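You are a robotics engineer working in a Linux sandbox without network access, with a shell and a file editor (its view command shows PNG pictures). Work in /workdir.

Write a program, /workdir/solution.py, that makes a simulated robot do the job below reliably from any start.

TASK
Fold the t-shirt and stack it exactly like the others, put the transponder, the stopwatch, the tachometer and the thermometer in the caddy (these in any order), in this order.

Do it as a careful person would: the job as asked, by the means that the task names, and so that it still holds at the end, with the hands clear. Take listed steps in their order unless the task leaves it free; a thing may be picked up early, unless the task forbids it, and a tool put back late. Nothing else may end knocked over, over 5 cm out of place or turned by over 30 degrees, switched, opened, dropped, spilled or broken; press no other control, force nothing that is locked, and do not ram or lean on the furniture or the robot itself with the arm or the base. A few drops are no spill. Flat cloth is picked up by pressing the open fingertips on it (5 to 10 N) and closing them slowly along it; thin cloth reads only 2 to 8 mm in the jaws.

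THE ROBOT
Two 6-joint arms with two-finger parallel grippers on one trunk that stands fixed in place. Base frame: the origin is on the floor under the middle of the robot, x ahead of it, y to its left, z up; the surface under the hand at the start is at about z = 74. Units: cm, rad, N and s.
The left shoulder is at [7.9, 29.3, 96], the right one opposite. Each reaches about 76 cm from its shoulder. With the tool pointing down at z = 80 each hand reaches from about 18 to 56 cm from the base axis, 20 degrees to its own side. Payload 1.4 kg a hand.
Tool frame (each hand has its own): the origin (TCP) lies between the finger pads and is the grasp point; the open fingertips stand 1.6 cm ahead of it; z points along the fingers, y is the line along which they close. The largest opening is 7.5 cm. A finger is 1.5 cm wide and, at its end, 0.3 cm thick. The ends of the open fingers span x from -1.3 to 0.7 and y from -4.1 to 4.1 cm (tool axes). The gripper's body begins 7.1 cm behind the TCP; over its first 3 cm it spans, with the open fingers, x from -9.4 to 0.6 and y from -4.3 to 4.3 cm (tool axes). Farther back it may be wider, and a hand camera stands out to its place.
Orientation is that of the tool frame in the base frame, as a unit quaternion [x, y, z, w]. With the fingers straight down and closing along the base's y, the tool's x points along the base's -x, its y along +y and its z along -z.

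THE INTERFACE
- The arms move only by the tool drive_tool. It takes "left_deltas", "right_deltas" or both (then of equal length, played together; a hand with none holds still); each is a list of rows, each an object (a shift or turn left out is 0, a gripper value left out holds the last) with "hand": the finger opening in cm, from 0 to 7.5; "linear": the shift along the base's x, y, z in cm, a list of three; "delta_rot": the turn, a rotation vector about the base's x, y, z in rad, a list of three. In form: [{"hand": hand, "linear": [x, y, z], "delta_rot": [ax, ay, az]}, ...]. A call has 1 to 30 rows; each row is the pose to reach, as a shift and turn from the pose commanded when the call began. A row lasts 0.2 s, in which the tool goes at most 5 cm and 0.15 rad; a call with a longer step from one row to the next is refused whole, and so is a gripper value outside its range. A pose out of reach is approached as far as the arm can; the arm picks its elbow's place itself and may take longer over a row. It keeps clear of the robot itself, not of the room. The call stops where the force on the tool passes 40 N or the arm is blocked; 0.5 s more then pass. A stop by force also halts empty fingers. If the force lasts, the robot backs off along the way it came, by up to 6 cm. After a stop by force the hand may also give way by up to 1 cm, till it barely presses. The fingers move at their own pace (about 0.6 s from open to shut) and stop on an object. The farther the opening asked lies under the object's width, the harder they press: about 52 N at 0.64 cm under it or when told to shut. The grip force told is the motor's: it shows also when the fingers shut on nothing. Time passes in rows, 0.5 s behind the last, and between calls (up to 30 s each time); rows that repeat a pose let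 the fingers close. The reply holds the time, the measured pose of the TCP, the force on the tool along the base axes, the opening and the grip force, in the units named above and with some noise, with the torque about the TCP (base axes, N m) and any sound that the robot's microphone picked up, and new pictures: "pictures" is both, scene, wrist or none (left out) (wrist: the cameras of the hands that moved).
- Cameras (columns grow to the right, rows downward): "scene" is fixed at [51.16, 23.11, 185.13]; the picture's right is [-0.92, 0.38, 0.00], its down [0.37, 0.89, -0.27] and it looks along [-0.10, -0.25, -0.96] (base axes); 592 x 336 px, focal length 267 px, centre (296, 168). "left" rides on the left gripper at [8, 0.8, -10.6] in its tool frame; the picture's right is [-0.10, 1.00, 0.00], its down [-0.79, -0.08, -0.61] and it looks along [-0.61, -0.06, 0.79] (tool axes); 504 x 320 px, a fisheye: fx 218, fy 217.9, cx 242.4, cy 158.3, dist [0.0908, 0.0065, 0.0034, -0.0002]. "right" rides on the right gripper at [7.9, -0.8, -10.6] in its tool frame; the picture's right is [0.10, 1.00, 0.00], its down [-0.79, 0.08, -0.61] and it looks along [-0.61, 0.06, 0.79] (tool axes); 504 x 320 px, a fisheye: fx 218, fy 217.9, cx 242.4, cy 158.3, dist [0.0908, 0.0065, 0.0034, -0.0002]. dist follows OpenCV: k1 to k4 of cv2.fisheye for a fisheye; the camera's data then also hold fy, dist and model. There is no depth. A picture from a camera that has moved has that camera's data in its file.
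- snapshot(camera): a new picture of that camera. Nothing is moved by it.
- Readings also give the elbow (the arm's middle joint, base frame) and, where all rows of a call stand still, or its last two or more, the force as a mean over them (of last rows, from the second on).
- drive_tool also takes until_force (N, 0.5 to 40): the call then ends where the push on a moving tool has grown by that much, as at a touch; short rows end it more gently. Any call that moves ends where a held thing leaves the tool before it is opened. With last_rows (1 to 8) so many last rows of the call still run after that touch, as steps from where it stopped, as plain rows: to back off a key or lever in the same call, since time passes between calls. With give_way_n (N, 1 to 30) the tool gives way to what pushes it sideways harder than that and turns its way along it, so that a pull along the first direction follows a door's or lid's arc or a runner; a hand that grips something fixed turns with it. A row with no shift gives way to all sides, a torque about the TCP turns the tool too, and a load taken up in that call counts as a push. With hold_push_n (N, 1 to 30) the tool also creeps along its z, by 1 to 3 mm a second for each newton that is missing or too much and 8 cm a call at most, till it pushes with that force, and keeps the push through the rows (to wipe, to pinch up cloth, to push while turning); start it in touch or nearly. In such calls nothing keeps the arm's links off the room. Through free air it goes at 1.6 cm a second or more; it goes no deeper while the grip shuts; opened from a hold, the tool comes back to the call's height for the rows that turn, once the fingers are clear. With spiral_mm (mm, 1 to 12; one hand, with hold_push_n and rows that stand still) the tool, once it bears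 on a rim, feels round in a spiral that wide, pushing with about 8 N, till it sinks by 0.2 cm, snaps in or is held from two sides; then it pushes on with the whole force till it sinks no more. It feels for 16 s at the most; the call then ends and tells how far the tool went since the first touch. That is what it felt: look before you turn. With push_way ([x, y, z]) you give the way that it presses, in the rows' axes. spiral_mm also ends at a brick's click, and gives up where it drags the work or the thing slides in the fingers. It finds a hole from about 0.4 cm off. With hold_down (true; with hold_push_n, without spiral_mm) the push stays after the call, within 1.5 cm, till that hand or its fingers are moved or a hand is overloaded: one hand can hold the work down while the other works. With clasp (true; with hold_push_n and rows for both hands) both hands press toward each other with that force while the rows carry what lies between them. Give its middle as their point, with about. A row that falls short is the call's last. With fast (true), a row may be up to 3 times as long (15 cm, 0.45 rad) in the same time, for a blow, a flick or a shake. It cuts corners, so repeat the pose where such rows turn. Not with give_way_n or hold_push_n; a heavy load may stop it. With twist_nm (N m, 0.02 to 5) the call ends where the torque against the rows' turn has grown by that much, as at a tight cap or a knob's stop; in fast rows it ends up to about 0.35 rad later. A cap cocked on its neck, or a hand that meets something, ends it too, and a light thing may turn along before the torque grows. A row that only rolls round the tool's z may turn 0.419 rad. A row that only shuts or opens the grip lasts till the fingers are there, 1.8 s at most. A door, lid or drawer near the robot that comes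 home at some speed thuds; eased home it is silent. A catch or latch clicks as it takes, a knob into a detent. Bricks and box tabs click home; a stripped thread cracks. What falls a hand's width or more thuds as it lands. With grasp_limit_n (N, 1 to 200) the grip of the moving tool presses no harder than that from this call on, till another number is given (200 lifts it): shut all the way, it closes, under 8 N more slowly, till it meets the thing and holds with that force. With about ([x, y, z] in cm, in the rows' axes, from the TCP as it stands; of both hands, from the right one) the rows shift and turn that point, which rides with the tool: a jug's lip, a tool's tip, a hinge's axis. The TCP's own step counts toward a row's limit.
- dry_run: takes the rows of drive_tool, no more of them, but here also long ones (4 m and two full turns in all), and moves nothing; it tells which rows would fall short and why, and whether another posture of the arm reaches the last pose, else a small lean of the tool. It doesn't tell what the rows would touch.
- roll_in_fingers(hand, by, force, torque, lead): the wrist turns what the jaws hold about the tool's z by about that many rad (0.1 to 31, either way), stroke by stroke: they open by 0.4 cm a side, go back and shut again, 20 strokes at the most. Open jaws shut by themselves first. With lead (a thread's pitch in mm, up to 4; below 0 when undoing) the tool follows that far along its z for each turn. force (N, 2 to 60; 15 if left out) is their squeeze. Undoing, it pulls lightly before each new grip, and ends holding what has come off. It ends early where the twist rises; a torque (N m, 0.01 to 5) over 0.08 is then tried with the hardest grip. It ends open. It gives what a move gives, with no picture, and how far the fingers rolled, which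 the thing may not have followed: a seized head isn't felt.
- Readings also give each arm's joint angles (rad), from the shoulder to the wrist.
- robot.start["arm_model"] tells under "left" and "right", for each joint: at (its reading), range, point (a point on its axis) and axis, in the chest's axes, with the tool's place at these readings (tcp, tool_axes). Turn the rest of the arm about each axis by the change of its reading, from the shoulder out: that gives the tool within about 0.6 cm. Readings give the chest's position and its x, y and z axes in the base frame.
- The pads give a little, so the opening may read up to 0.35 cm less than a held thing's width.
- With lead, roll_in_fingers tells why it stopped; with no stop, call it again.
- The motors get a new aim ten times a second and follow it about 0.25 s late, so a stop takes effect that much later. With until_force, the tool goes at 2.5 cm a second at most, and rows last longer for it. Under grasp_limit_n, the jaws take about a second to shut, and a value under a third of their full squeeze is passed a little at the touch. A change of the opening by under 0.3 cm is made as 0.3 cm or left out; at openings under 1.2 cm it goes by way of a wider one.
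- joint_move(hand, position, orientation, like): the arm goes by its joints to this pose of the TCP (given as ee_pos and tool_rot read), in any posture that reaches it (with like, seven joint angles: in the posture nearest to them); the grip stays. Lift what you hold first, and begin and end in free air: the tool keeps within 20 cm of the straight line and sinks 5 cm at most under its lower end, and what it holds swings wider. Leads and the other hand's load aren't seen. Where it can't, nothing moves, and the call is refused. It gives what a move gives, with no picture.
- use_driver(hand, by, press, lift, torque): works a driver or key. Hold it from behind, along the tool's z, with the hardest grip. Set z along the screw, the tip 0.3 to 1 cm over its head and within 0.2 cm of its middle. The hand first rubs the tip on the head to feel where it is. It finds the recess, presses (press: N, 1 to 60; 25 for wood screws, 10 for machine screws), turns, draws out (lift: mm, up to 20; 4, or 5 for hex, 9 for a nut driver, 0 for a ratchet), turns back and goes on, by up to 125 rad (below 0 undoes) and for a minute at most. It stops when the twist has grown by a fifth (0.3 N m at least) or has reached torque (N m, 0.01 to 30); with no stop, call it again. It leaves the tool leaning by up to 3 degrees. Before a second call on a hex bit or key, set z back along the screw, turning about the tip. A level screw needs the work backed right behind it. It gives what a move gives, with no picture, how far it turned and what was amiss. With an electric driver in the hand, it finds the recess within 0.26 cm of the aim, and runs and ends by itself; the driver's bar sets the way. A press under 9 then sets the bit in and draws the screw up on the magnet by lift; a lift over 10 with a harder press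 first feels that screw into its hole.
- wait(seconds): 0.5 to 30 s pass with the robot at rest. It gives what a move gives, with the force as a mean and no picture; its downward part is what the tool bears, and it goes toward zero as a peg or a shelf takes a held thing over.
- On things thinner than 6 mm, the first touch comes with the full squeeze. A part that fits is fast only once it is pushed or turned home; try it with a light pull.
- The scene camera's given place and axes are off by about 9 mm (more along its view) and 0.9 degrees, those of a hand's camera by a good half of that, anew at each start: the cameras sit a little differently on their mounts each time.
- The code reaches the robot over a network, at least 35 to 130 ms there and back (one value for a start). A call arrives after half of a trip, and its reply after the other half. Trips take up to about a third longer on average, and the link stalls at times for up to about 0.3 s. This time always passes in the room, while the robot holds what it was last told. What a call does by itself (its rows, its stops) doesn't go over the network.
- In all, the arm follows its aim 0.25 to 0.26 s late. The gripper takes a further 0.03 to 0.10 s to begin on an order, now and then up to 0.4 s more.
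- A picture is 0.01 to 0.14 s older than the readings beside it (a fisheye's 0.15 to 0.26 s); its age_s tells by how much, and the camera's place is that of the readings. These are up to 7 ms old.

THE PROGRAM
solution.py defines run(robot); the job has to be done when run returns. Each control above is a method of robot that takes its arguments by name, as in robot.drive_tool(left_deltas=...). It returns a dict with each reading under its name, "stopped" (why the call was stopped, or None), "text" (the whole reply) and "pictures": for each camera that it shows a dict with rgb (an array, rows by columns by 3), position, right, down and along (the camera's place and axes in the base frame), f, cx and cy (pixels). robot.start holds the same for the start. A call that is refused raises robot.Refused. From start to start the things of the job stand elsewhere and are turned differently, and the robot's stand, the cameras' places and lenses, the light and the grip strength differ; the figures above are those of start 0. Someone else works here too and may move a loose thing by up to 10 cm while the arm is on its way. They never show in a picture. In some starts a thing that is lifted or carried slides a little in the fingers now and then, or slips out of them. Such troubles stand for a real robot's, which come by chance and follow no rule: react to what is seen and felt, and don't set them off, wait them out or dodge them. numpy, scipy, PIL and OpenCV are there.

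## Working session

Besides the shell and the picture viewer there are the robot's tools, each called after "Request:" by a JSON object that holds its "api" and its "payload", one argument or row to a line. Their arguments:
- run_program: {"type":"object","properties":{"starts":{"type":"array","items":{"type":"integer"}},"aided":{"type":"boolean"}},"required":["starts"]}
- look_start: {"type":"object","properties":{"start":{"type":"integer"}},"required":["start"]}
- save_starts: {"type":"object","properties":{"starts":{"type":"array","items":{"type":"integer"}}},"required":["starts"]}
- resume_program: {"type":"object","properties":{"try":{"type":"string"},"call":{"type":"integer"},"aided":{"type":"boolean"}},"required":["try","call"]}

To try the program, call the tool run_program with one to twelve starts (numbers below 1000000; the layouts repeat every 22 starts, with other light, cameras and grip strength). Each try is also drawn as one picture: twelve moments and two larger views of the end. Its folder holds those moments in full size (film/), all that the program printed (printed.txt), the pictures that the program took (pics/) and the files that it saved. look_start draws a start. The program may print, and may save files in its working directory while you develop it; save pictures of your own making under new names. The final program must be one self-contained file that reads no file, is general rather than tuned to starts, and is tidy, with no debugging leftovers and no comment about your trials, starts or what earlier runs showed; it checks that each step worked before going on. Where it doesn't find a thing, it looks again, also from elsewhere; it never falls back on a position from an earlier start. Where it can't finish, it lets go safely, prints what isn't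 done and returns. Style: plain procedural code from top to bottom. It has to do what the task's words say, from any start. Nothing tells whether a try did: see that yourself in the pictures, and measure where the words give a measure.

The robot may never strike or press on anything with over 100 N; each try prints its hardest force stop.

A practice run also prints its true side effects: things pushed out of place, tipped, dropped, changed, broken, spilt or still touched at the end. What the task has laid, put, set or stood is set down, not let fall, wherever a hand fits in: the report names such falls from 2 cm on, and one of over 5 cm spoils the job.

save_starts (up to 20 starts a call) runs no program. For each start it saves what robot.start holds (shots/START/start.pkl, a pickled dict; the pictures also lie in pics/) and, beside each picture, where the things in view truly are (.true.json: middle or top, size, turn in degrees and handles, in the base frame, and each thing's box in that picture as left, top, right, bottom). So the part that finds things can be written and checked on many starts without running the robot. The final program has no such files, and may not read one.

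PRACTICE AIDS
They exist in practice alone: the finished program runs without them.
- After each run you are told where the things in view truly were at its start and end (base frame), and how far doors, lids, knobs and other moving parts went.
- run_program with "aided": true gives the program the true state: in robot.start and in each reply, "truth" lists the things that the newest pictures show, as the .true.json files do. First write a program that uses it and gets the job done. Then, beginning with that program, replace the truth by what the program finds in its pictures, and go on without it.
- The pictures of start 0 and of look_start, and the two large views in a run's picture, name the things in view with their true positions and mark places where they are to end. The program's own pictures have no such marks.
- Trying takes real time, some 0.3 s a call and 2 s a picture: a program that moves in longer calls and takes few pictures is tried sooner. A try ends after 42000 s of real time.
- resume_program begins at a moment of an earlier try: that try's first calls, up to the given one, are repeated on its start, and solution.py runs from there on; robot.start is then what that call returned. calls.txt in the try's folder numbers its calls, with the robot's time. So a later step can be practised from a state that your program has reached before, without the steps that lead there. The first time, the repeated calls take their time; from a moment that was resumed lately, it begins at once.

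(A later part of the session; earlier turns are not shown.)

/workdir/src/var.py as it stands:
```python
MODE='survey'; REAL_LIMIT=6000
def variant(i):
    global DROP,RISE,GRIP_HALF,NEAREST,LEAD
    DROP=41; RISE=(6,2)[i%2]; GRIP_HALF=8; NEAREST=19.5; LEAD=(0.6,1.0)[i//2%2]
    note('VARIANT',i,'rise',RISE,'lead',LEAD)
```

```bash
cd /workdir && ls && ls src runs && wc -l src/*.py && cat build.sh && cat src/a_arm.py src/b_move.py
```

```text
build.sh
cal1.py
cal2.py
cal3.py
cal4.py
cal5.py
cal6.py
ds.py
fake.py
lay.py
mont.py
mt.py
old
ortho.py
pics
rd.py
replay.py
runs
sheet.py
shots
solution.py
src
st.py
start0
sv.py
sv2.py
t4.py
t5.py
tpl.py
v
view1.py
view2.py
view3.py
view4.py
view5.py
runs:
003_start0
004_start0
005_start1
005_start2
005_start3
005_start4
005_start5
005_start6
006_start1
006_start10
006_start13
006_start2
006_start5
006_start6
007_start11
007_start12
007_start14
007_start15
007_start16
007_start17
007_start18
007_start19
007_start20
007_start7
007_start8
007_start9
008_start0
008_start1
008_start10
008_start11
008_start2
008_start3
008_start4
008_start5
008_start6
008_start7
008_start8
008_start9
009_start10
009_start11
009_start14
009_start15
009_start18
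009_start19
009_start2
009_start20
009_start21
009_start4
009_start5
009_start7

src:
a_arm.py
b_move.py
c_cam.py
d_cal.py
dbg.py
e_shape.py
f_room.py
g_pinch.py
h_spread.py
i_fold.py
var.py
z_run.py
  150 src/a_arm.py
  136 src/b_move.py
  105 src/c_cam.py
  106 src/d_cal.py
   51 src/dbg.py
   90 src/e_shape.py
  142 src/f_room.py
   91 src/g_pinch.py
  197 src/h_spread.py
  119 src/i_fold.py
    5 src/var.py
   14 src/z_run.py
 1206 total
cd /workdir; cat src/[a-k]_*.py src/dbg.py src/var.py src/z_run.py > solution.py; python3 -c "import ast;ast.parse(open('solution.py').read())"
import itertools

import numpy as np
import cv2
from scipy import ndimage, optimize, spatial
from scipy.spatial.transform import Rotation

TABLE = 74.0
SIDES = ("left", "right")
SIGN = {"left": 1.0, "right": -1.0}
OTHER = {"left": "right", "right": "left"}
UP = np.array([0.0, 0.0, 1.0])

# ---------------------------------------------------------------- arm geometry

ARM_BASE = {"left": np.array([6.0, 30.0, 96.0]), "right": np.array([6.0, -30.0, 96.0])}
UPPER_ARM, FOREARM, FOREARM_BEND, WRIST_LINK = 26.4, 25.23, 0.2402, 7.4
TOOL_OFFSET = np.array([4.39, 0.0, 16.64])
JOINT_LOW = np.array([-2.5, -1.53, 0.42, -1.535, -1.53, -2.059])
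JOINT_HIGH = np.array([2.5, 2.05, 3.05, 1.535, 1.53, 2.059])
ROLL_LIMIT = 1.96


def unit(v):
    v = np.asarray(v, float)
    return v / max(np.linalg.norm(v), 1e-9)


def turn(vector):
    return cv2.Rodrigues(np.asarray(vector, float))[0]


def arm_chain(side, q):
    """Shoulder, elbow, wrist, wrist centre and TCP, and the tool's axes, for six joint angles."""
    out = np.array([np.cos(q[0]), np.sin(q[0]), 0.0])
    across = np.array([-out[1], out[0], 0.0])
    shoulder = ARM_BASE[side] + 2.0 * out
    elbow = shoulder + UPPER_ARM * (np.sin(q[1]) * out + np.cos(q[1]) * UP)
    bend = q[1] + q[2] - FOREARM_BEND
    wrist = elbow + FOREARM * (np.sin(bend) * out + np.cos(bend) * UP)
    pitch = q[1] + q[2] + q[3]
    link = np.sin(pitch) * out + np.cos(pitch) * UP
    centre = wrist + WRIST_LINK * link
    z = np.cos(q[4]) * link + np.sin(q[4]) * across
    x, y = np.cos(pitch) * out - np.sin(pitch) * UP, np.cos(q[4]) * across - np.sin(q[4]) * link
    axes = np.array([x, y, z]).T @ turn(q[5] * UP)
    return np.array([shoulder, elbow, wrist, centre, centre + axes @ TOOL_OFFSET]), axes


def joints_for(side, position, axes):
    """Joint angles for a tool pose and their margin to the limits (below 0: out of reach)."""
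    centre = position - axes @ TOOL_OFFSET - ARM_BASE[side]
    yaw = np.arctan2(centre[1], centre[0])
    out = np.array([np.cos(yaw), np.sin(yaw), 0.0])
    across = np.array([-out[1], out[0], 0.0])
    z = axes[:, 2]
    pitch = np.arctan2(z @ out, z[2]) % (2 * np.pi)
    r = centre @ out - 2.0 - WRIST_LINK * np.sin(pitch)
    h = centre[2] - WRIST_LINK * np.cos(pitch)
    cosine = (r * r + h * h - UPPER_ARM ** 2 - FOREARM ** 2) / (2 * UPPER_ARM * FOREARM)
    bend = np.arccos(np.clip(cosine, -1, 1))
    lean = np.arctan2(r, h) - np.arctan2(FOREARM * np.sin(bend), UPPER_ARM + FOREARM * np.cos(bend))
    x = np.cos(pitch) * out - np.sin(pitch) * UP
    roll = np.arctan2(-axes[:, 1] @ x, axes[:, 0] @ x)
    q = np.array([yaw, lean, bend + FOREARM_BEND, pitch - lean - bend - FOREARM_BEND,
                  np.arcsin(np.clip(z @ across, -1, 1)), roll])
    return q, min((q - JOINT_LOW).min(), (JOINT_HIGH - q).min()) - max(cosine - 1, 0)


def tool_axes(yaw=0.0, tilt=0.0, heading=None):
    """Fingers down, turned by yaw about the vertical, then leaned by tilt toward heading."""
    heading = yaw if heading is None else heading
    lean = turn(tilt * np.array([np.sin(heading), -np.cos(heading), 0.0]))
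    return lean @ turn(yaw * UP) @ np.diag([-1.0, 1.0, -1.0])


def bearing(side, point):
    return np.arctan2(point[1] - ARM_BASE[side][1], point[0] - ARM_BASE[side][0])


def wrapped(angle):
    return (angle + np.pi) % (2 * np.pi) - np.pi


def level(angle):
    return np.array([np.cos(angle), np.sin(angle), 0.0])


def angle_of(vector):
    return np.arctan2(vector[1], vector[0])


def leaned(side, position, axes, lean):
    """The tool's axes leaned away from the shoulder and rolled into the wrist's range, and their margin."""
    axes = turn(lean * level(bearing(side, position) - np.pi / 2)) @ axes
    q, margin = joints_for(side, position, axes)
    for _ in range(3):
        if abs(q[5]) > ROLL_LIMIT + 0.02:
            axes = axes @ turn((np.sign(q[5]) * ROLL_LIMIT - q[5]) * UP)
            q, margin = joints_for(side, position, axes)
    return axes, margin


def within_reach(side, position, axes, margin=0.04):
    """The pose, with the fingers leaned only as far as the arm's reach demands."""
    position = np.asarray(position, float)
    for lean in sorted(0.12 * np.arange(-6, 19), key=abs):
        if leaned(side, position, axes, lean)[1] >= margin:
            for step in np.sign(lean) * np.array([0.06, 0.03, 0.015]) if lean else ():
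                if leaned(side, position, axes, lean - step)[1] >= margin:
                    lean -= step
            return position, leaned(side, position, axes, lean)[0]
    return position, axes


def pose_at(side, position, yaw=None, tilt=0.0):
    heading = bearing(side, position)
    return within_reach(side, position, tool_axes(heading if yaw is None else yaw, tilt, heading))


# Balls that cover a hand: x, y, z in tool axes and radius.
HAND_BALLS = np.array([[-0.3, 0, -0.6, 2.0], [-2.5, 0, -4, 3.6], [-4.4, 0, -8.5, 5.6], [-4.4, 0, -13, 4.2],
                       [3, 0, -13, 1.8], [8, 0, -11.5, 2.2]])
ALONG_ARM = np.clip(1 - np.abs(np.append(np.linspace(0, 2, 13), 3)[:, None] - np.arange(5)), 0, 1)
RADII = np.append(np.full(len(ALONG_ARM), 5.0), HAND_BALLS[:, 3])


def arm_balls(side, pose):
    """Centres of the balls that cover the arm and its hand in this pose."""
    chain = arm_chain(side, joints_for(side, *pose)[0])[0]
    return np.vstack([ALONG_ARM @ chain, pose[0] + HAND_BALLS[:, :3] @ pose[1].T])


def arm_gap(balls):
    """The least distance between the two arms."""
    return (spatial.distance.cdist(balls["left"], balls["right"]) - RADII[:, None] - RADII).min()


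def box_gaps(boxes, points):
    """Distances of points from upright boxes (x, y, angle, half length, half width, top); below 0 inside."""
    boxes, points = np.array(list(boxes)), np.asarray(points)[:, :, None]
    local = (points[:, 0] - boxes[:, 0] + 1j * (points[:, 1] - boxes[:, 1])) * np.exp(-1j * boxes[:, 2])
    beyond = np.array([np.abs(local.real) - boxes[:, 3], np.abs(local.imag) - boxes[:, 4], points[:, 2] - boxes[:, 5]])
    return (np.linalg.norm(np.maximum(beyond, 0), axis=0) + np.minimum(beyond.max(0), 0)).min(1)


def room_gap(rig, balls):
    """The least distance of an arm from the things around, and of the hand's body from the table."""
    return min((box_gaps(rig["boxes"].values(), balls) - RADII).min(), (balls[:, 2] - RADII - TABLE)[-3:].min() + 0.7)


# ---------------------------------------------------------------- moving

FINGERTIP = np.array([0.2, 0.0, 1.6])
ARM_CLEARANCE, ROOM_CLEARANCE = 5.0, 1.0

def measured(rig, side):
    reply = rig["reply"]
    return np.array(reply[side + "_ee_pos"], float), Rotation.from_quat(reply[side + "_tool_rot"]).as_matrix()


def opening(rig, side):
    return rig["reply"][side + "_finger_gap"]


def turn_between(a, b):
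    return Rotation.from_matrix(b @ a.T).as_rotvec()


def leg(start, goals, step):
    """Rows that take the hands together along straight lines, at most step cm a row."""
    ends = {s: (joints_for(s, *start[s])[0], joints_for(s, *goals[s])[0]) for s in goals}
    tracks, count = {s: [start[s], goals[s]] for s in goals}, 1
    for _ in range(4):
        worst = max(max(np.linalg.norm(b[0] - a[0]) / step, np.linalg.norm(turn_between(a[1], b[1])) / 0.145)
                    for track in tracks.values() for a, b in zip(track, track[1:]))
        if worst <= 1 or count > 40:
            break
        count = min(int(np.ceil(count * worst)), 2 * count + 30)
        for s, (a, b) in ends.items():
            between = [within_reach(s, start[s][0] + t * (goals[s][0] - start[s][0]),
                                    arm_chain(s, a + t * (b - a))[1], 0.02) for t in np.arange(1, count) / count]
            tracks[s] = [start[s]] + between + [goals[s]]
    rows = []
    for i in range(count):
        spins = {s: turn_between(track[i][1], track[i + 1][1]) for s, track in tracks.items()}
        parts = int(max(np.linalg.norm(spin) for spin in spins.values()) / 0.148) + 1
        rows += [{s: (track[i][0] + t * (track[i + 1][0] - track[i][0]), turn(t * spins[s]) @ track[i][1])
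                  for s, track in tracks.items()} for t in np.arange(1, parts + 1) / parts]
    return rows


def stage(poses=None, hands=None, step=4.8, hold=0):
    """One part of a motion: poses to go to, finger openings, cm a row, and rows of rest behind it."""
    return poses or {}, hands or {}, step, hold


def drive(rig, *stages, **options):
    """Plays the stages one after the other. False if the robot stopped or fell short."""
    now = {s: rig["aim"][s] for s in SIDES if any(s in part[0] or s in part[1] for part in stages)}
    rows = []
    for poses, hands, step, hold in stages:
        for row in (leg(now, poses, step) if poses else [{}]) + [{}] * hold:
            now = {**now, **row}
            rows.append((now, hands))
    for first in range(0, len(rows), 30):
        batch, deltas = rows[first:first + 30], {}
        for s in now:
            position, axes = rig["aim"][s]
            deltas[s + "_deltas"] = [dict({"hand": float(hands[s])} if s in hands else {},
                                          linear=(poses[s][0] - position).tolist(),
                                          delta_rot=turn_between(axes, poses[s][1]).tolist())
                                     for poses, hands in batch]
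        rig["reply"] = reply = rig["robot"].drive_tool(**deltas, **options)
        if reply["stopped"] or "out of reach" in reply["text"]:
            rig["aim"].update({s: measured(rig, s) for s in now})
            return False
        rig["aim"].update(batch[-1][0])
    return True


def shifted(rig, sides, shift):
    """The commanded poses of these hands, shifted."""
    return {s: within_reach(s, rig["aim"][s][0] + shift, rig["aim"][s][1]) for s in sides}



def tip_pose(point, axes):
    """The pose that puts the fingertips on this point."""
    return np.asarray(point, float) - axes @ FINGERTIP, axes


def fingertip(pose):
    return pose[0] + pose[1] @ FINGERTIP


def yaw_of(axes):
    return angle_of(axes[:, 1]) - np.pi / 2


def arranged(rig, wishes, seeds=None, even=0.0):
    """Poses with the fingertips on the wished points, turned as near to the wished axes as reach and room allow.

    With even, both fingertips of a hand are kept at one height. Also gives what the compromise costs."""
    seeds = seeds or {s: within_reach(s, *tip_pose(*wish)) for s, wish in wishes.items()}
    balls = {s: arm_balls(s, rig["aim"][s]) for s in SIDES}

    def poses_at(x):
        return {s: tip_pose(wishes[s][0], turn(spin) @ seeds[s][1]) for s, spin in zip(wishes, x.reshape(-1, 3))}

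    def strain(x):
        parts = [0.15 * x]
        for s, pose in poses_at(x).items():
            balls[s], off = arm_balls(s, pose), pose[1] - wishes[s][1]
            parts += [off[:, 1], off[:, 2], [even * off[2, 1], 15 * max(0.11 - joints_for(s, *pose)[1], 0),
                                             1.5 * max(ROOM_CLEARANCE - room_gap(rig, balls[s]), 0)]]
        return np.concatenate(parts + [[max(ARM_CLEARANCE - arm_gap(balls), 0)]])

    best = optimize.least_squares(strain, np.full(3 * len(wishes), 0.05), ftol=0.003, max_nfev=25)
    return poses_at(best.x), best.cost


def glide(rig, path, step=4.0):
    """Takes the fingertips through wished points and axes. False if the robot stopped or fell short."""
    poses, stages = rig["aim"], []
    for wishes in path:
        poses = arranged(rig, wishes, poses)[0]
        stages.append(stage(poses, step=step))
    return drive(rig, *stages)


def free_way(rig, goals, hands=None, hold=0):
    """Stages that take empty hands to these poses: together if they keep clear so, else one after the other."""
    def clearance(order):
        now, gaps = dict(rig["aim"]), [ARM_CLEARANCE - 0.7]
        for part in order:
            for row in leg(now, part, 4.8):
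                now = {**now, **row}
                gaps.append(arm_gap({s: arm_balls(s, now[s]) for s in SIDES}))
        return min(gaps)

    order = [goals]
    if len(goals) > 1 and clearance(order) < ARM_CLEARANCE - 0.7:
        order = max([order] + [[{s: goals[s]}, {OTHER[s]: goals[OTHER[s]]}] for s in SIDES], key=clearance)
    return [stage(part, hands) for part in order[:-1]] + [stage(order[-1], hands, hold=hold)]
```

```bash
cd /workdir && cat src/c_cam.py src/d_cal.py src/e_shape.py
```

```text
# ---------------------------------------------------------------- cameras


def camera_axes(picture):
    return np.column_stack([picture["right"], picture["down"], picture["along"]])


def fisheye_radius(picture, angle):
    k, s = picture["dist"], angle * angle
    return angle * (1 + s * (k[0] + s * (k[1] + s * (k[2] + s * k[3]))))


def project(picture, points):
    """Pixels (column, row) of points of the base frame."""
    p = (np.asarray(points, float) - picture["position"]) @ camera_axes(picture)
    if "dist" in picture:
        r = np.maximum(np.hypot(p[..., 0], p[..., 1]), 1e-9)
        scale = fisheye_radius(picture, np.arctan2(r, p[..., 2])) / r
    else:
        scale = 1 / np.maximum(p[..., 2], 1e-6)
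    focal = np.array([picture["f"], picture.get("fy", picture["f"])])
    return p[..., :2] * scale[..., None] * focal + [picture["cx"], picture["cy"]]


def rays(picture, pixels):
    """Unit directions in the base frame of pixels (column, row)."""
    focal = np.array([picture["f"], picture.get("fy", picture["f"])])
    p = (np.asarray(pixels, float) - [picture["cx"], picture["cy"]]) / focal
    r = np.maximum(np.linalg.norm(p, axis=-1, keepdims=True), 1e-9)
    if "dist" in picture:
        angles = np.linspace(0, 1.7, 400)
        angle = np.interp(r, fisheye_radius(picture, angles), angles)
    else:
        angle = np.arctan(r)
    return np.concatenate([p / r * np.sin(angle), np.cos(angle)], -1) @ camera_axes(picture).T


def on_level(picture, pixels, z):
    """Where the rays of these pixels meet the level z."""
    d = rays(picture, pixels)
    return picture["position"] + d * ((z - picture["position"][2]) / np.minimum(d[..., 2:], -1e-3))


def sample(image, pixels):
    pixels = np.asarray(pixels, np.float32)
    return cv2.remap(image, pixels[..., 0], pixels[..., 1], cv2.INTER_LINEAR)


def moved_camera(picture, fix):
    """The picture with its camera shifted by fix[:3] and turned by fix[3:]."""
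    axes = turn(fix[3:]) @ camera_axes(picture)
    return dict(picture, position=picture["position"] + fix[:3],
                right=axes[:, 0], down=axes[:, 1], along=axes[:, 2])


# ---------------------------------------------------------------- colours

# name: hue, hue tolerance (OpenCV units), least saturation
COLOURS = {"transponder": (177, 6, 110), "stopwatch": (25, 6, 110), "tachometer": (111, 9, 120),
           "thermometer": (74, 20, 60), "cloth": (10.5, 6.5, 125), "basket": (103, 10, 60)}
INSTRUMENTS = ("transponder", "stopwatch", "tachometer", "thermometer")


def balanced(picture):
    """The picture's colours scaled so that its large grey surfaces are a neutral 160."""
    rgb = picture["rgb"].astype(np.float32)
    some = rgb[::4, ::4].reshape(-1, 3)
    grey = some[some.min(1) > 0.6 * some.max(1)]
    grey = grey[grey.sum(1) >= np.median(grey.sum(1))]
    return rgb * np.float32(160 / np.maximum(np.median(grey, 0), 1))


def colour_mask(rgb, name):
    hue, tolerance, saturation = COLOURS[name]
    hsv = cv2.cvtColor(rgb, cv2.COLOR_RGB2HSV)
    return ((np.abs((hsv[..., 0] / 2 - hue + 90) % 180 - 90) <= tolerance)
            & (hsv[..., 1] * 255 > saturation) & (hsv[..., 1] * hsv[..., 2] > 20))


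def disc(radius):
    size = 2 * int(round(radius)) + 1
    return cv2.getStructuringElement(cv2.MORPH_ELLIPSE, (size, size))


def morph(mask, operation, radius):
    return cv2.morphologyEx(mask.astype(np.uint8), operation, disc(radius)) > 0


def patches(mask, least=1):
    """The connected parts of a mask, largest first."""
    count, labels, stats, _ = cv2.connectedComponentsWithStats(mask.astype(np.uint8))
    order = sorted(range(1, count), key=lambda i: -stats[i, cv2.CC_STAT_AREA])
    return [labels == i for i in order[:12] if stats[i, cv2.CC_STAT_AREA] >= least]


def pixels_of(mask):
    return np.argwhere(mask)[:, ::-1].astype(np.float32)


def hull_centre(points):
    moments = cv2.moments(cv2.convexHull(np.asarray(points, np.float32)))
    if moments["m00"] < 1e-6:
        return np.mean(points, 0)
    return np.array([moments["m10"], moments["m01"]]) / moments["m00"]

# ---------------------------------------------------------------- finding things and calibrating the cameras

MARK_HEIGHT = {"transponder": 0.9, "stopwatch": 0.9, "tachometer": 1.0, "thermometer": 0.9, "print": 4.0}
MARK_AREA = {"transponder": (5, 30), "stopwatch": (9, 45), "tachometer": (9, 50), "thermometer": (7, 45),
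             "print": (35, 110)}
SHUT_TIP = np.array([0.6, 0.0, 1.6])


def on_table(point):
    return 14 < point[0] < 86 and -58 < point[1] < 70


def find_mark(picture, name, near=None, reach=14.0):
    """The outline, in the base frame, of an instrument or of the pile's print if it shows whole, else None."""
    rgb = balanced(picture)
    if name == "print":
        cloth = colour_mask(rgb, "cloth")
        mask = ndimage.binary_fill_holes(cloth) & ~cloth & (rgb.min(2) > 70)
    else:
        mask = morph(colour_mask(rgb, name), cv2.MORPH_CLOSE, 2)
    hidden = np.zeros(mask.shape, bool)
    if "dist" in picture:
        dark = patches(morph(cv2.blur(rgb, (3, 3)).max(2) < 62, cv2.MORPH_OPEN, 2), 500)
        hidden = morph(sum((patch for patch in dark if patch[-40:].any()), hidden), cv2.MORPH_DILATE, 4)
    hidden[:2] = hidden[-2:] = hidden[:, :2] = hidden[:, -2:] = True
    for patch in patches(mask, 15):
        outline = on_level(picture, pixels_of(patch), TABLE + MARK_HEIGHT[name])[:, :2].astype(np.float32)
        centre, area = hull_centre(outline), cv2.contourArea(cv2.convexHull(outline))
        around = rgb[morph(patch, cv2.MORPH_DILATE, 5) & ~morph(patch, cv2.MORPH_DILATE, 3)]
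        alone = name == "print" or np.mean(np.ptp(around, axis=1) < 10 + 0.2 * around.max(1)) > 0.7
        if (MARK_AREA[name][0] < area < MARK_AREA[name][1] and on_table(centre) and alone and not hidden[patch].any()
                and (near is None or np.linalg.norm(centre - near[:2]) < reach)):
            return cv2.convexHull(outline)[:, 0]
    return None


def mark_place(name, outline):
    return np.append(hull_centre(outline), TABLE + MARK_HEIGHT[name])


def shut_tip_pixel(picture):
    """Where the shut fingers end in their own camera's picture."""
    window = cv2.GaussianBlur(balanced(picture).max(2), (0, 0), 1)[105:185, 215:270]
    fingers = patches(window < 0.5 * np.median(window[-8:, 15:40]) + 55)
    pixels = pixels_of(fingers[0]) if fingers else np.array([[27.0, 27.0]])
    return pixels[pixels[:, 1] < pixels[:, 1].min() + 2].mean(0) + [215, 105]


def true_tool(picture, fix):
    chain, axes = arm_chain(picture["side"], picture["joints"] + fix[:6])
    return chain[-1], axes


def corrected(picture, fix):
    """The picture with its camera where the calibration puts it."""
    if "side" not in picture:
        return moved_camera(picture, fix)
    (read, read_axes), (position, axes) = picture["tool"], true_tool(picture, fix)
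    camera = axes @ turn(fix[9:12]) @ read_axes.T @ camera_axes(picture)
    return dict(picture, position=position + axes @ ((picture["position"] - read) @ read_axes + fix[6:9]),
                right=camera[:, 0], down=camera[:, 1], along=camera[:, 2])


def calibrate(pictures, marks):
    """Errors of the scene camera's place and of each arm's joints and camera that make all pictures agree."""
    names, sightings = list(marks), []
    for picture in pictures:
        seen = {name: find_mark(picture, name, marks[name]) for name in names}
        seen = {names.index(name): mark_place(name, outline) for name, outline in seen.items() if outline is not None}
        if seen:
            sightings.append((picture, list(seen), project(picture, list(seen.values()))))
    own = {s: [picture for picture in pictures if picture.get("side") == s] for s in SIDES}
    tips = {s: np.median([shut_tip_pixel(picture) for picture in own[s]], 0) for s in SIDES}
    places = np.array([marks[name] for name in names])

    def split(x):
        return {"scene": x[:6], "left": x[6:18], "right": x[18:30]}

    def misfit(x):
        fixes, points = split(x), places + np.pad(x[30:].reshape(-1, 2), ((0, 0), (0, 1)))
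        parts = [x[:3] / 0.7, x[3:6] / 0.01]
        for picture, which, pixels in sightings:
            error = project(corrected(picture, fixes[picture.get("side", "scene")]), points[which]) - pixels
            parts.append(error.ravel() / (1.5 if "side" in picture else 0.5))
        for s in SIDES:
            position, axes = true_tool(own[s][0], fixes[s])
            parts += [(project(corrected(own[s][0], fixes[s]), position + axes @ SHUT_TIP) - tips[s]) / 1.5,
                      fixes[s] / np.repeat([0.02, 0.05, 0.3, 0.006], 3)]
            parts += [(true_tool(picture, fixes[s])[0] - picture["tool"][0]) / 0.4 for picture in own[s]]
        return np.concatenate(parts)

    return split(optimize.least_squares(misfit, np.zeros(30 + 2 * len(names)), loss="soft_l1", x_scale="jac",
                                        max_nfev=25).x)


def raw_picture(rig, camera):
    picture = rig["robot"].snapshot(camera=camera)["pictures"][camera]
    if camera == "scene":
        return picture
    tool = measured(rig, camera)
    return dict(picture, side=camera, tool=tool, joints=joints_for(camera, *tool)[0])


def take_picture(rig, camera):
    return corrected(raw_picture(rig, camera), rig["fixes"][camera])


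# ---------------------------------------------------------------- the shirt's shape

CELL = 0.25
PLAN = np.stack(np.meshgrid(np.arange(12, 88, CELL), np.arange(-62, 62, CELL)), -1)
# The flat shirt: across from its middle line, and up from its hem.
HEM_CORNER, ARMPIT, CUFF_BOTTOM, CUFF_TOP = np.array([[15.9, 0], [17.5, 28], [21.3, 27.7], [26.4, 36]])
SHOULDER, NECK_SIDE, PRINT_MIDDLE = np.array([[15.5, 42.9], [5.7, 46.9], [0, 29]])
HALF_SHIRT = np.array([HEM_CORNER, ARMPIT, CUFF_BOTTOM, CUFF_TOP, SHOULDER, NECK_SIDE, [2, 45.6]])
SHIRT = np.vstack([HALF_SHIRT, HALF_SHIRT[::-1] * [-1, 1]])


def plan_view(picture, z):
    """The picture's colours on the cells of the plan, taken to lie at the height z."""
    return sample(balanced(picture), project(picture, np.dstack([PLAN, np.full(PLAN.shape[:2], z)])))


def cells(points):
    return np.clip(np.round((np.asarray(points)[..., :2] - PLAN[0, 0]) / CELL).astype(np.int32),
                   0, np.array(PLAN.shape[1::-1], np.int32) - 1)


def value_at(image, points):
    index = cells(points)
    return image[index[..., 1], index[..., 0]]


def covered(polygon):
    return cv2.fillPoly(np.zeros(PLAN.shape[:2], np.uint8), [cells(polygon)], 1) > 0


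def area_of(mask):
    return mask.sum() * CELL ** 2


def rim(polygon, spacing=0.7):
    """Evenly spaced points round a counterclockwise polygon, and their outward normals."""
    closed = np.vstack([polygon, polygon[:1]])
    run = np.append(0, np.cumsum(np.linalg.norm(np.diff(closed, axis=0), axis=1)))
    points = np.column_stack([np.interp(np.arange(0, run[-1], spacing), run, closed[:, i]) for i in (0, 1)])
    along = ndimage.gaussian_filter1d(points, 0.6 / spacing, axis=0, order=1, mode="wrap")
    return points, along[:, ::-1] * [1, -1] / np.maximum(np.linalg.norm(along, axis=1, keepdims=True), 1e-9)


SHIRT_RIM = rim(SHIRT)


def outline_of(mask):
    """The outer edge of a mask of the plan, counterclockwise."""
    contour = max(cv2.findContours(mask.astype(np.uint8), cv2.RETR_EXTERNAL, cv2.CHAIN_APPROX_NONE)[0], key=len)
    return ndimage.gaussian_filter1d(PLAN[0, 0] + CELL * contour[::-1, 0], 1.0, axis=0, mode="wrap")


def placed(frame, points):
    """Points given in a frame (x, y, angle), in the base frame."""
    return np.asarray(points, float) @ turn(frame[2] * UP)[:2, :2].T + frame[:2]


def seen_from(frame, points):
    return (np.asarray(points, float)[..., :2] - frame[:2]) @ turn(frame[2] * UP)[:2, :2]


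def refined(model, edge, frame, widths):
    """The frame moved till the model's rim lies on the edge, and how well each point of the rim agrees."""
    frame, tree = np.array(frame, float), spatial.cKDTree(np.hstack([edge[0], 2 * edge[1]]))
    for width in widths:
        points, normals = placed(frame, model[0]), placed(frame * [0, 0, 1], model[1])
        distance, nearest = tree.query(np.hstack([points, 2 * normals]))
        weight, arm = np.exp(-0.5 * (distance / width) ** 2), points - frame[:2]
        slope = np.column_stack([normals, arm[:, 0] * normals[:, 1] - arm[:, 1] * normals[:, 0]])
        frame += np.linalg.solve((slope.T * weight) @ slope + np.diag([0.1, 0.1, 10]),
                                 (slope.T * weight) @ ((edge[0][nearest] - points) * normals).sum(1))
    return frame, weight


def match_shirt(mask):
    """The frame in which the flat shirt best explains the cloth's edge, and how well each point of its rim agrees."""
    model, edge, guesses = SHIRT_RIM, rim(outline_of(mask)), []
    for angle in np.arange(0, 2 * np.pi, 0.1):
        points, normals = (placed([0, 0, angle], part[::2]) for part in model)
        i, j = np.nonzero(normals @ edge[1].T > 0.94)
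        origins = np.clip(np.round((edge[0][j] - points[i]) / 1.5).astype(int) + 90, 0, 199)
        votes = cv2.blur(np.bincount(origins @ [200, 1], minlength=40000).reshape(200, 200).astype(np.float32), (3, 3))
        for _ in range(2):
            x, y = np.unravel_index(votes.argmax(), votes.shape)
            guesses.append((votes[x, y], 1.5 * (x - 90), 1.5 * (y - 90), angle))
            votes[max(x - 4, 0):x + 5, max(y - 4, 0):y + 5] = 0
    fits = [refined(model, edge, guess[1:], (3, 2, 1.5, 1.2, 1.2)) for guess in sorted(guesses)[-50:]]
    telling = 1 + 1.5 * (model[0][:, 1] > ARMPIT[1] - 4)
    return max(fits, key=lambda fit: fit[1] @ telling - 0.3 * area_of(mask & ~covered(placed(fit[0], SHIRT))))
```

```bash
cd /workdir && cat src/f_room.py src/g_pinch.py
```

```text
# ---------------------------------------------------------------- surveying the table

PILE_HALF, PILE_TOP = np.array([11.4, 10.3]), TABLE + 4.1
CADDY_HALF, CADDY_TOP = np.array([8.0, 8.0]), TABLE + 3.5
BASKET_TOP = TABLE + 8.4
ROBOT_PLATE = (4.0, 0.0, 0.0, 13.5, 43.0, 89.0)
CORNERS = np.array([[1, -1], [1, 1], [-1, 1], [-1, -1]])


class GivenUp(Exception):
    """A part of the job cannot be done."""


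def at_height(point, z):
    return np.array([point[0], point[1], z], float)


def footprint(picture, name, top):
    """The cells on which something of this colour and height stands."""
    views = [plan_view(picture, z) for z in (TABLE + 0.6, top - 0.4)]
    if name == "dark":
        masks = [(rgb.max(2) < 72) & (rgb.max(2) > 0) & (np.ptp(rgb, axis=2) < 30) for rgb in views]
    else:
        masks = [colour_mask(rgb, name) for rgb in views]
    return np.logical_and(*(ndimage.binary_fill_holes(morph(mask, cv2.MORPH_CLOSE, 2)) for mask in masks))


def fit_rectangle(mask, half, centre):
    """The frame of a rectangle near centre whose sides lie on the mask's edge, and the share of them that do."""
    model, edge = rim(CORNERS * half), rim(outline_of(mask))
    frame, weight = max((refined(model, edge, [*centre[:2], angle], (4, 3, 2, 1.5, 1, 1)) for angle in (0, 0.5, -0.5)),
                        key=lambda fit: fit[1].sum() - abs(fit[0][2]))
    return frame, weight.mean()


def find_pile(picture, near):
    for patch in patches(morph(footprint(picture, "cloth", PILE_TOP), cv2.MORPH_OPEN, 6), 250 / CELL ** 2):
        if value_at(patch, near):
            frame, share = fit_rectangle(patch, PILE_HALF, near)
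            if share > 0.45:
                return (*frame, *PILE_HALF, PILE_TOP)
    return None


def find_caddy(picture):
    dark = footprint(picture, "dark", CADDY_TOP) & (PLAN[..., 0] > 18)
    fits = [fit_rectangle(morph(patch, cv2.MORPH_DILATE, 8) & dark, CADDY_HALF, PLAN[patch].mean(0))
            for patch in patches(morph(dark, cv2.MORPH_OPEN, 18), 120 / CELL ** 2)]
    frame, share = max(fits, key=lambda fit: fit[1], default=(None, 0))
    return (*frame, *CADDY_HALF, CADDY_TOP) if share > 0.55 else None


def box_round(points, top):
    centre, size, degrees = cv2.minAreaRect(np.asarray(points, np.float32))
    return (*centre, np.radians(degrees), size[0] / 2, size[1] / 2, top)


def overview(rig):
    """Draws both hands in before the chest, where they hide neither the pile nor the caddy."""
    drive(rig, *free_way(rig, {s: pose_at(s, [21, 14 * SIGN[s], 103], -0.5 * SIGN[s]) for s in SIDES},
                         {s: 0 for s in SIDES}))


def find_marks(pictures, fixes):
    """Outlines of the instruments and the pile's print, each from the first picture that shows it whole."""
    marks = {}
    for picture, name in itertools.product(pictures, MARK_HEIGHT):
        if name not in marks:
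            outline = find_mark(corrected(picture, fixes[picture.get("side", "scene")]), name)
            if outline is not None:
                marks[name] = outline
    return marks


def survey(rig):
    """Calibrates the cameras against each other and finds the pile, the caddy and all that is in the way."""
    overview(rig)
    pictures = [raw_picture(rig, "scene"), rig["robot"].start["pictures"]["scene"]]
    places = {name: mark_place(name, outline) for name, outline in find_marks(pictures, rig["fixes"]).items()}
    instruments = [place for name, place in places.items() if name != "print"]
    targets = {"left": np.mean(instruments, 0) if instruments else ARM_BASE["left"] + [45, 0, 0],
               "right": places.get("print", ARM_BASE["right"] + [20, 0, 0])}
    views = {"left": ((-16, -4, 26, 0), (-1, -4, 13, 0), (-6, -8, 14, 0.6), (-18, -2, 24, 0.25)),
             "right": ((1, 0, 29, 0), (1, 3, 16, 0), (4, 5, 20, -1.2), (13, 22, 25, 1.1))}
    for i in range(4):
        drive(rig, *free_way(rig, {s: pose_at(s, at_height(targets[s], TABLE) + views[s][i][:3], views[s][i][3])
                                   for s in SIDES}, hold=4))
        pictures += [raw_picture(rig, s) for s in SIDES]
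    places = {name: mark_place(name, outline) for name, outline in find_marks(pictures, rig["fixes"]).items()}
    if "print" not in places:
        raise GivenUp("the pile of folded shirts was not found")
    rig["fixes"] = calibrate(pictures, places)
    for name, outline in find_marks(pictures, rig["fixes"]).items():
        if name != "print":
            rig["boxes"][name] = box_round(outline, TABLE + 2)
    for picture in (corrected(p, rig["fixes"][p.get("side", "scene")]) for p in pictures):
        if "pile" not in rig["boxes"] and (box := find_pile(picture, places["print"] + [5.3, 0, 0])):
            rig["boxes"]["pile"] = box
        if "caddy" not in rig["boxes"] and (box := find_caddy(picture)):
            rig["boxes"]["caddy"] = box
        if "basket" not in rig["boxes"]:
            for patch in patches(morph(footprint(picture, "basket", BASKET_TOP), cv2.MORPH_OPEN, 6), 2500)[:1]:
                rig["boxes"]["basket"] = box_round(PLAN[morph(patch, cv2.MORPH_DILATE, 3)], BASKET_TOP)
    if not {"pile", "caddy"} <= set(rig["boxes"]):
        raise GivenUp("the pile or the caddy was not found")
    outermost = max(box[1] + max(box[3:5]) for name, box in rig["boxes"].items() if name != "plate")
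    rig["boxes"]["beyond the things"] = (50, max(outermost + 2, rig["boxes"]["caddy"][1] + 17) + 20, 0, 60, 20, 200)
    rig["middle"] = (rig["boxes"]["pile"][1] + PILE_HALF[1] + rig["boxes"]["caddy"][1] - CADDY_HALF[1]) / 2
    note_survey(rig)


def parked(rig, side):
    beside = rig["boxes"]["caddy"][1] + 4 if side == "left" else rig["boxes"]["pile"][1] - 2
    return pose_at(side, [22, beside, 101], 0)


def shirt_mask(rig, picture):
    """The cells that the loose shirt covers, and those of them that show its white print."""
    rgb, pile = plan_view(picture, TABLE + 0.5), np.array(rig["boxes"]["pile"])
    cloth = colour_mask(rgb, "cloth") & (PLAN[..., 1] > pile[1])
    for z in (TABLE, PILE_TOP):
        corners = [at_height(corner, z) for corner in placed(pile, CORNERS * (PILE_HALF + 1))]
        cloth &= ~covered(on_level(picture, project(picture, corners), TABLE + 0.5))
    found = patches(morph(cloth, cv2.MORPH_OPEN, 2), 60 / CELL ** 2)
    if not found:
        return None, None
    mask = ndimage.binary_fill_holes(found[0])
    return mask, mask & ~cloth & (rgb.min(2) > 100)


def look_at_shirt(rig):
    """Parks the hands and looks at the loose shirt from above, or else with the hands' cameras."""
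    drive(rig, *free_way(rig, {s: parked(rig, s) for s in SIDES}))
    for camera in ("scene",) + SIDES:
        mask, white = shirt_mask(rig, take_picture(rig, camera))
        if mask is not None:
            note("LOOK", brief())
            return mask, white
    raise GivenUp("the shirt was not found")


# ---------------------------------------------------------------- pinching cloth

CLOTH_IN_JAWS = 0.08
BITE, PINCH_GAP = 2.8, 4.8


def edge_spot(mask, target, inward=None, bite=BITE):
    """The point a bite inside the cloth's edge where that is nearest to target, and the way inward there."""
    outline = outline_of(mask)
    point = outline[np.linalg.norm(outline - target[:2], axis=1).argmin()]
    way = unit(PLAN[mask & (np.linalg.norm(PLAN - point, axis=2) < 5)].mean(0) - point)
    return at_height(point + bite * way, TABLE), angle_of(way) if inward is None else inward


def held(point, yaw, travel=0.0, lead=0.0):
    """A wish for fingertips at the point, with the hand leaning ahead of them along the direction of travel."""
    return np.asarray(point, float), tool_axes(yaw, lead, travel + np.pi)


def plan_pinch(rig, spots, turns, gap=PINCH_GAP):
    """Axes for pinching each hand's spot that leave its wrist room for the turn to come, and their cost."""
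    def yaws(side):
        point, inward = spots[side]
        rolls = wrapped(inward + np.array([0.5, -0.5]) * np.pi - bearing(side, point))
        return [(max(abs(roll) - 1.7, 0) ** 2 + 0.5 * max(abs(roll + turns.get(side, 0)) - 1.7, 0) ** 2
                 + 0.03 * roll ** 2, roll + bearing(side, point)) for roll in rolls]

    best = (None, np.inf)
    for choice in sorted(itertools.product(*map(yaws, spots)), key=lambda choice: sum(c[0] for c in choice)):
        strain = sum(c[0] for c in choice)
        if strain + 0.15 < best[1]:
            poses, cost = arranged(rig, {s: held(spots[s][0] - gap / 2 * level(spots[s][1]), c[1])
                                         for s, c in zip(spots, choice)}, even=7)
            best = min(best, ({s: poses[s][1] for s in spots}, strain + cost), key=lambda plan: plan[1])
    return best


def holding(rig):
    return [s for s in SIDES if s in rig["shut on cloth"] and opening(rig, s) > CLOTH_IN_JAWS]


def let_go(rig, sides=SIDES, onward=(0, 0, 0)):
    """Opens the fingers and draws them back and up, off the cloth."""
    rig["shut on cloth"] -= set(sides)
    back = {s: within_reach(s, rig["aim"][s][0] - 3 * rig["aim"][s][1][:, 2] + UP + onward, rig["aim"][s][1])
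            for s in sides}
    drive(rig, stage(hands={s: 3.5 for s in sides}), stage(back, {s: 5 for s in sides}),
          stage({s: within_reach(s, position + 9 * UP, axes) for s, (position, axes) in back.items()}))


def pinch(rig, spots, plan, gap=PINCH_GAP):
    """Presses one fingertip on each spot and draws the other toward it from outside. True if all hands hold cloth."""
    def at(sides, height, width, deeper):
        poses = {}
        for s in sides:
            (point, inward), closing = spots[s], plan[s][:, 1] * [1, 1, 0]
            point = point + deeper * level(inward) - closing * np.sign(closing @ level(inward)) * width / 2
            poses[s] = within_reach(s, *tip_pose(point + height * UP, plan[s]))
        return poses

    note("PINCH", {s: (spots[s][0][:2], round(spots[s][1], 2), plan[s][:, 2].round(2).tolist(), round(yaw_of(plan[s]), 2)) for s in spots})
    sides = list(spots)
    approach = free_way(rig, at(sides, 11, gap, 0), {s: gap for s in sides})
    for deeper in (0, 1.3):
        press = 1.5 + 0.5 * deeper
        if not drive(rig, *approach, stage(at(sides, 3.5, gap, deeper), {s: gap for s in sides}, step=3.8),
                     stage(at(sides, -press, gap, deeper), step=1.3, hold=1),
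                     *[stage(at(sides, -press, width, deeper), {s: width for s in sides})
                       for width in np.linspace(gap, 0, int(gap / 1.2) + 1)[1:]], stage(hands={s: 0 for s in sides})):
            break
        rig["shut on cloth"] |= set(sides)
        sides, approach = [s for s in spots if s not in holding(rig)], []
        if not sides:
            return True
    let_go(rig, list(spots))
    return False


def put_down(rig):
    """After a slip or a stop: sets down in the free space whatever the hands still hold, and lets go."""
    sides = holding(rig)
    if len(sides) == 1:
        let_go(rig, [OTHER[sides[0]]])
        drive(rig, stage({OTHER[sides[0]]: parked(rig, OTHER[sides[0]])}))
    if sides:
        places = {s: [46, rig["middle"] + 10 * SIGN[s] * (len(sides) - 1)] for s in sides}
        glide(rig, [{s: held(at_height(places[s], z), bearing(s, places[s])) for s in sides}
                    for z in (max(rig["aim"][sides[0]][0][2], TABLE + 25), TABLE + 5)], 4.8)
    let_go(rig, sides or SIDES)
```

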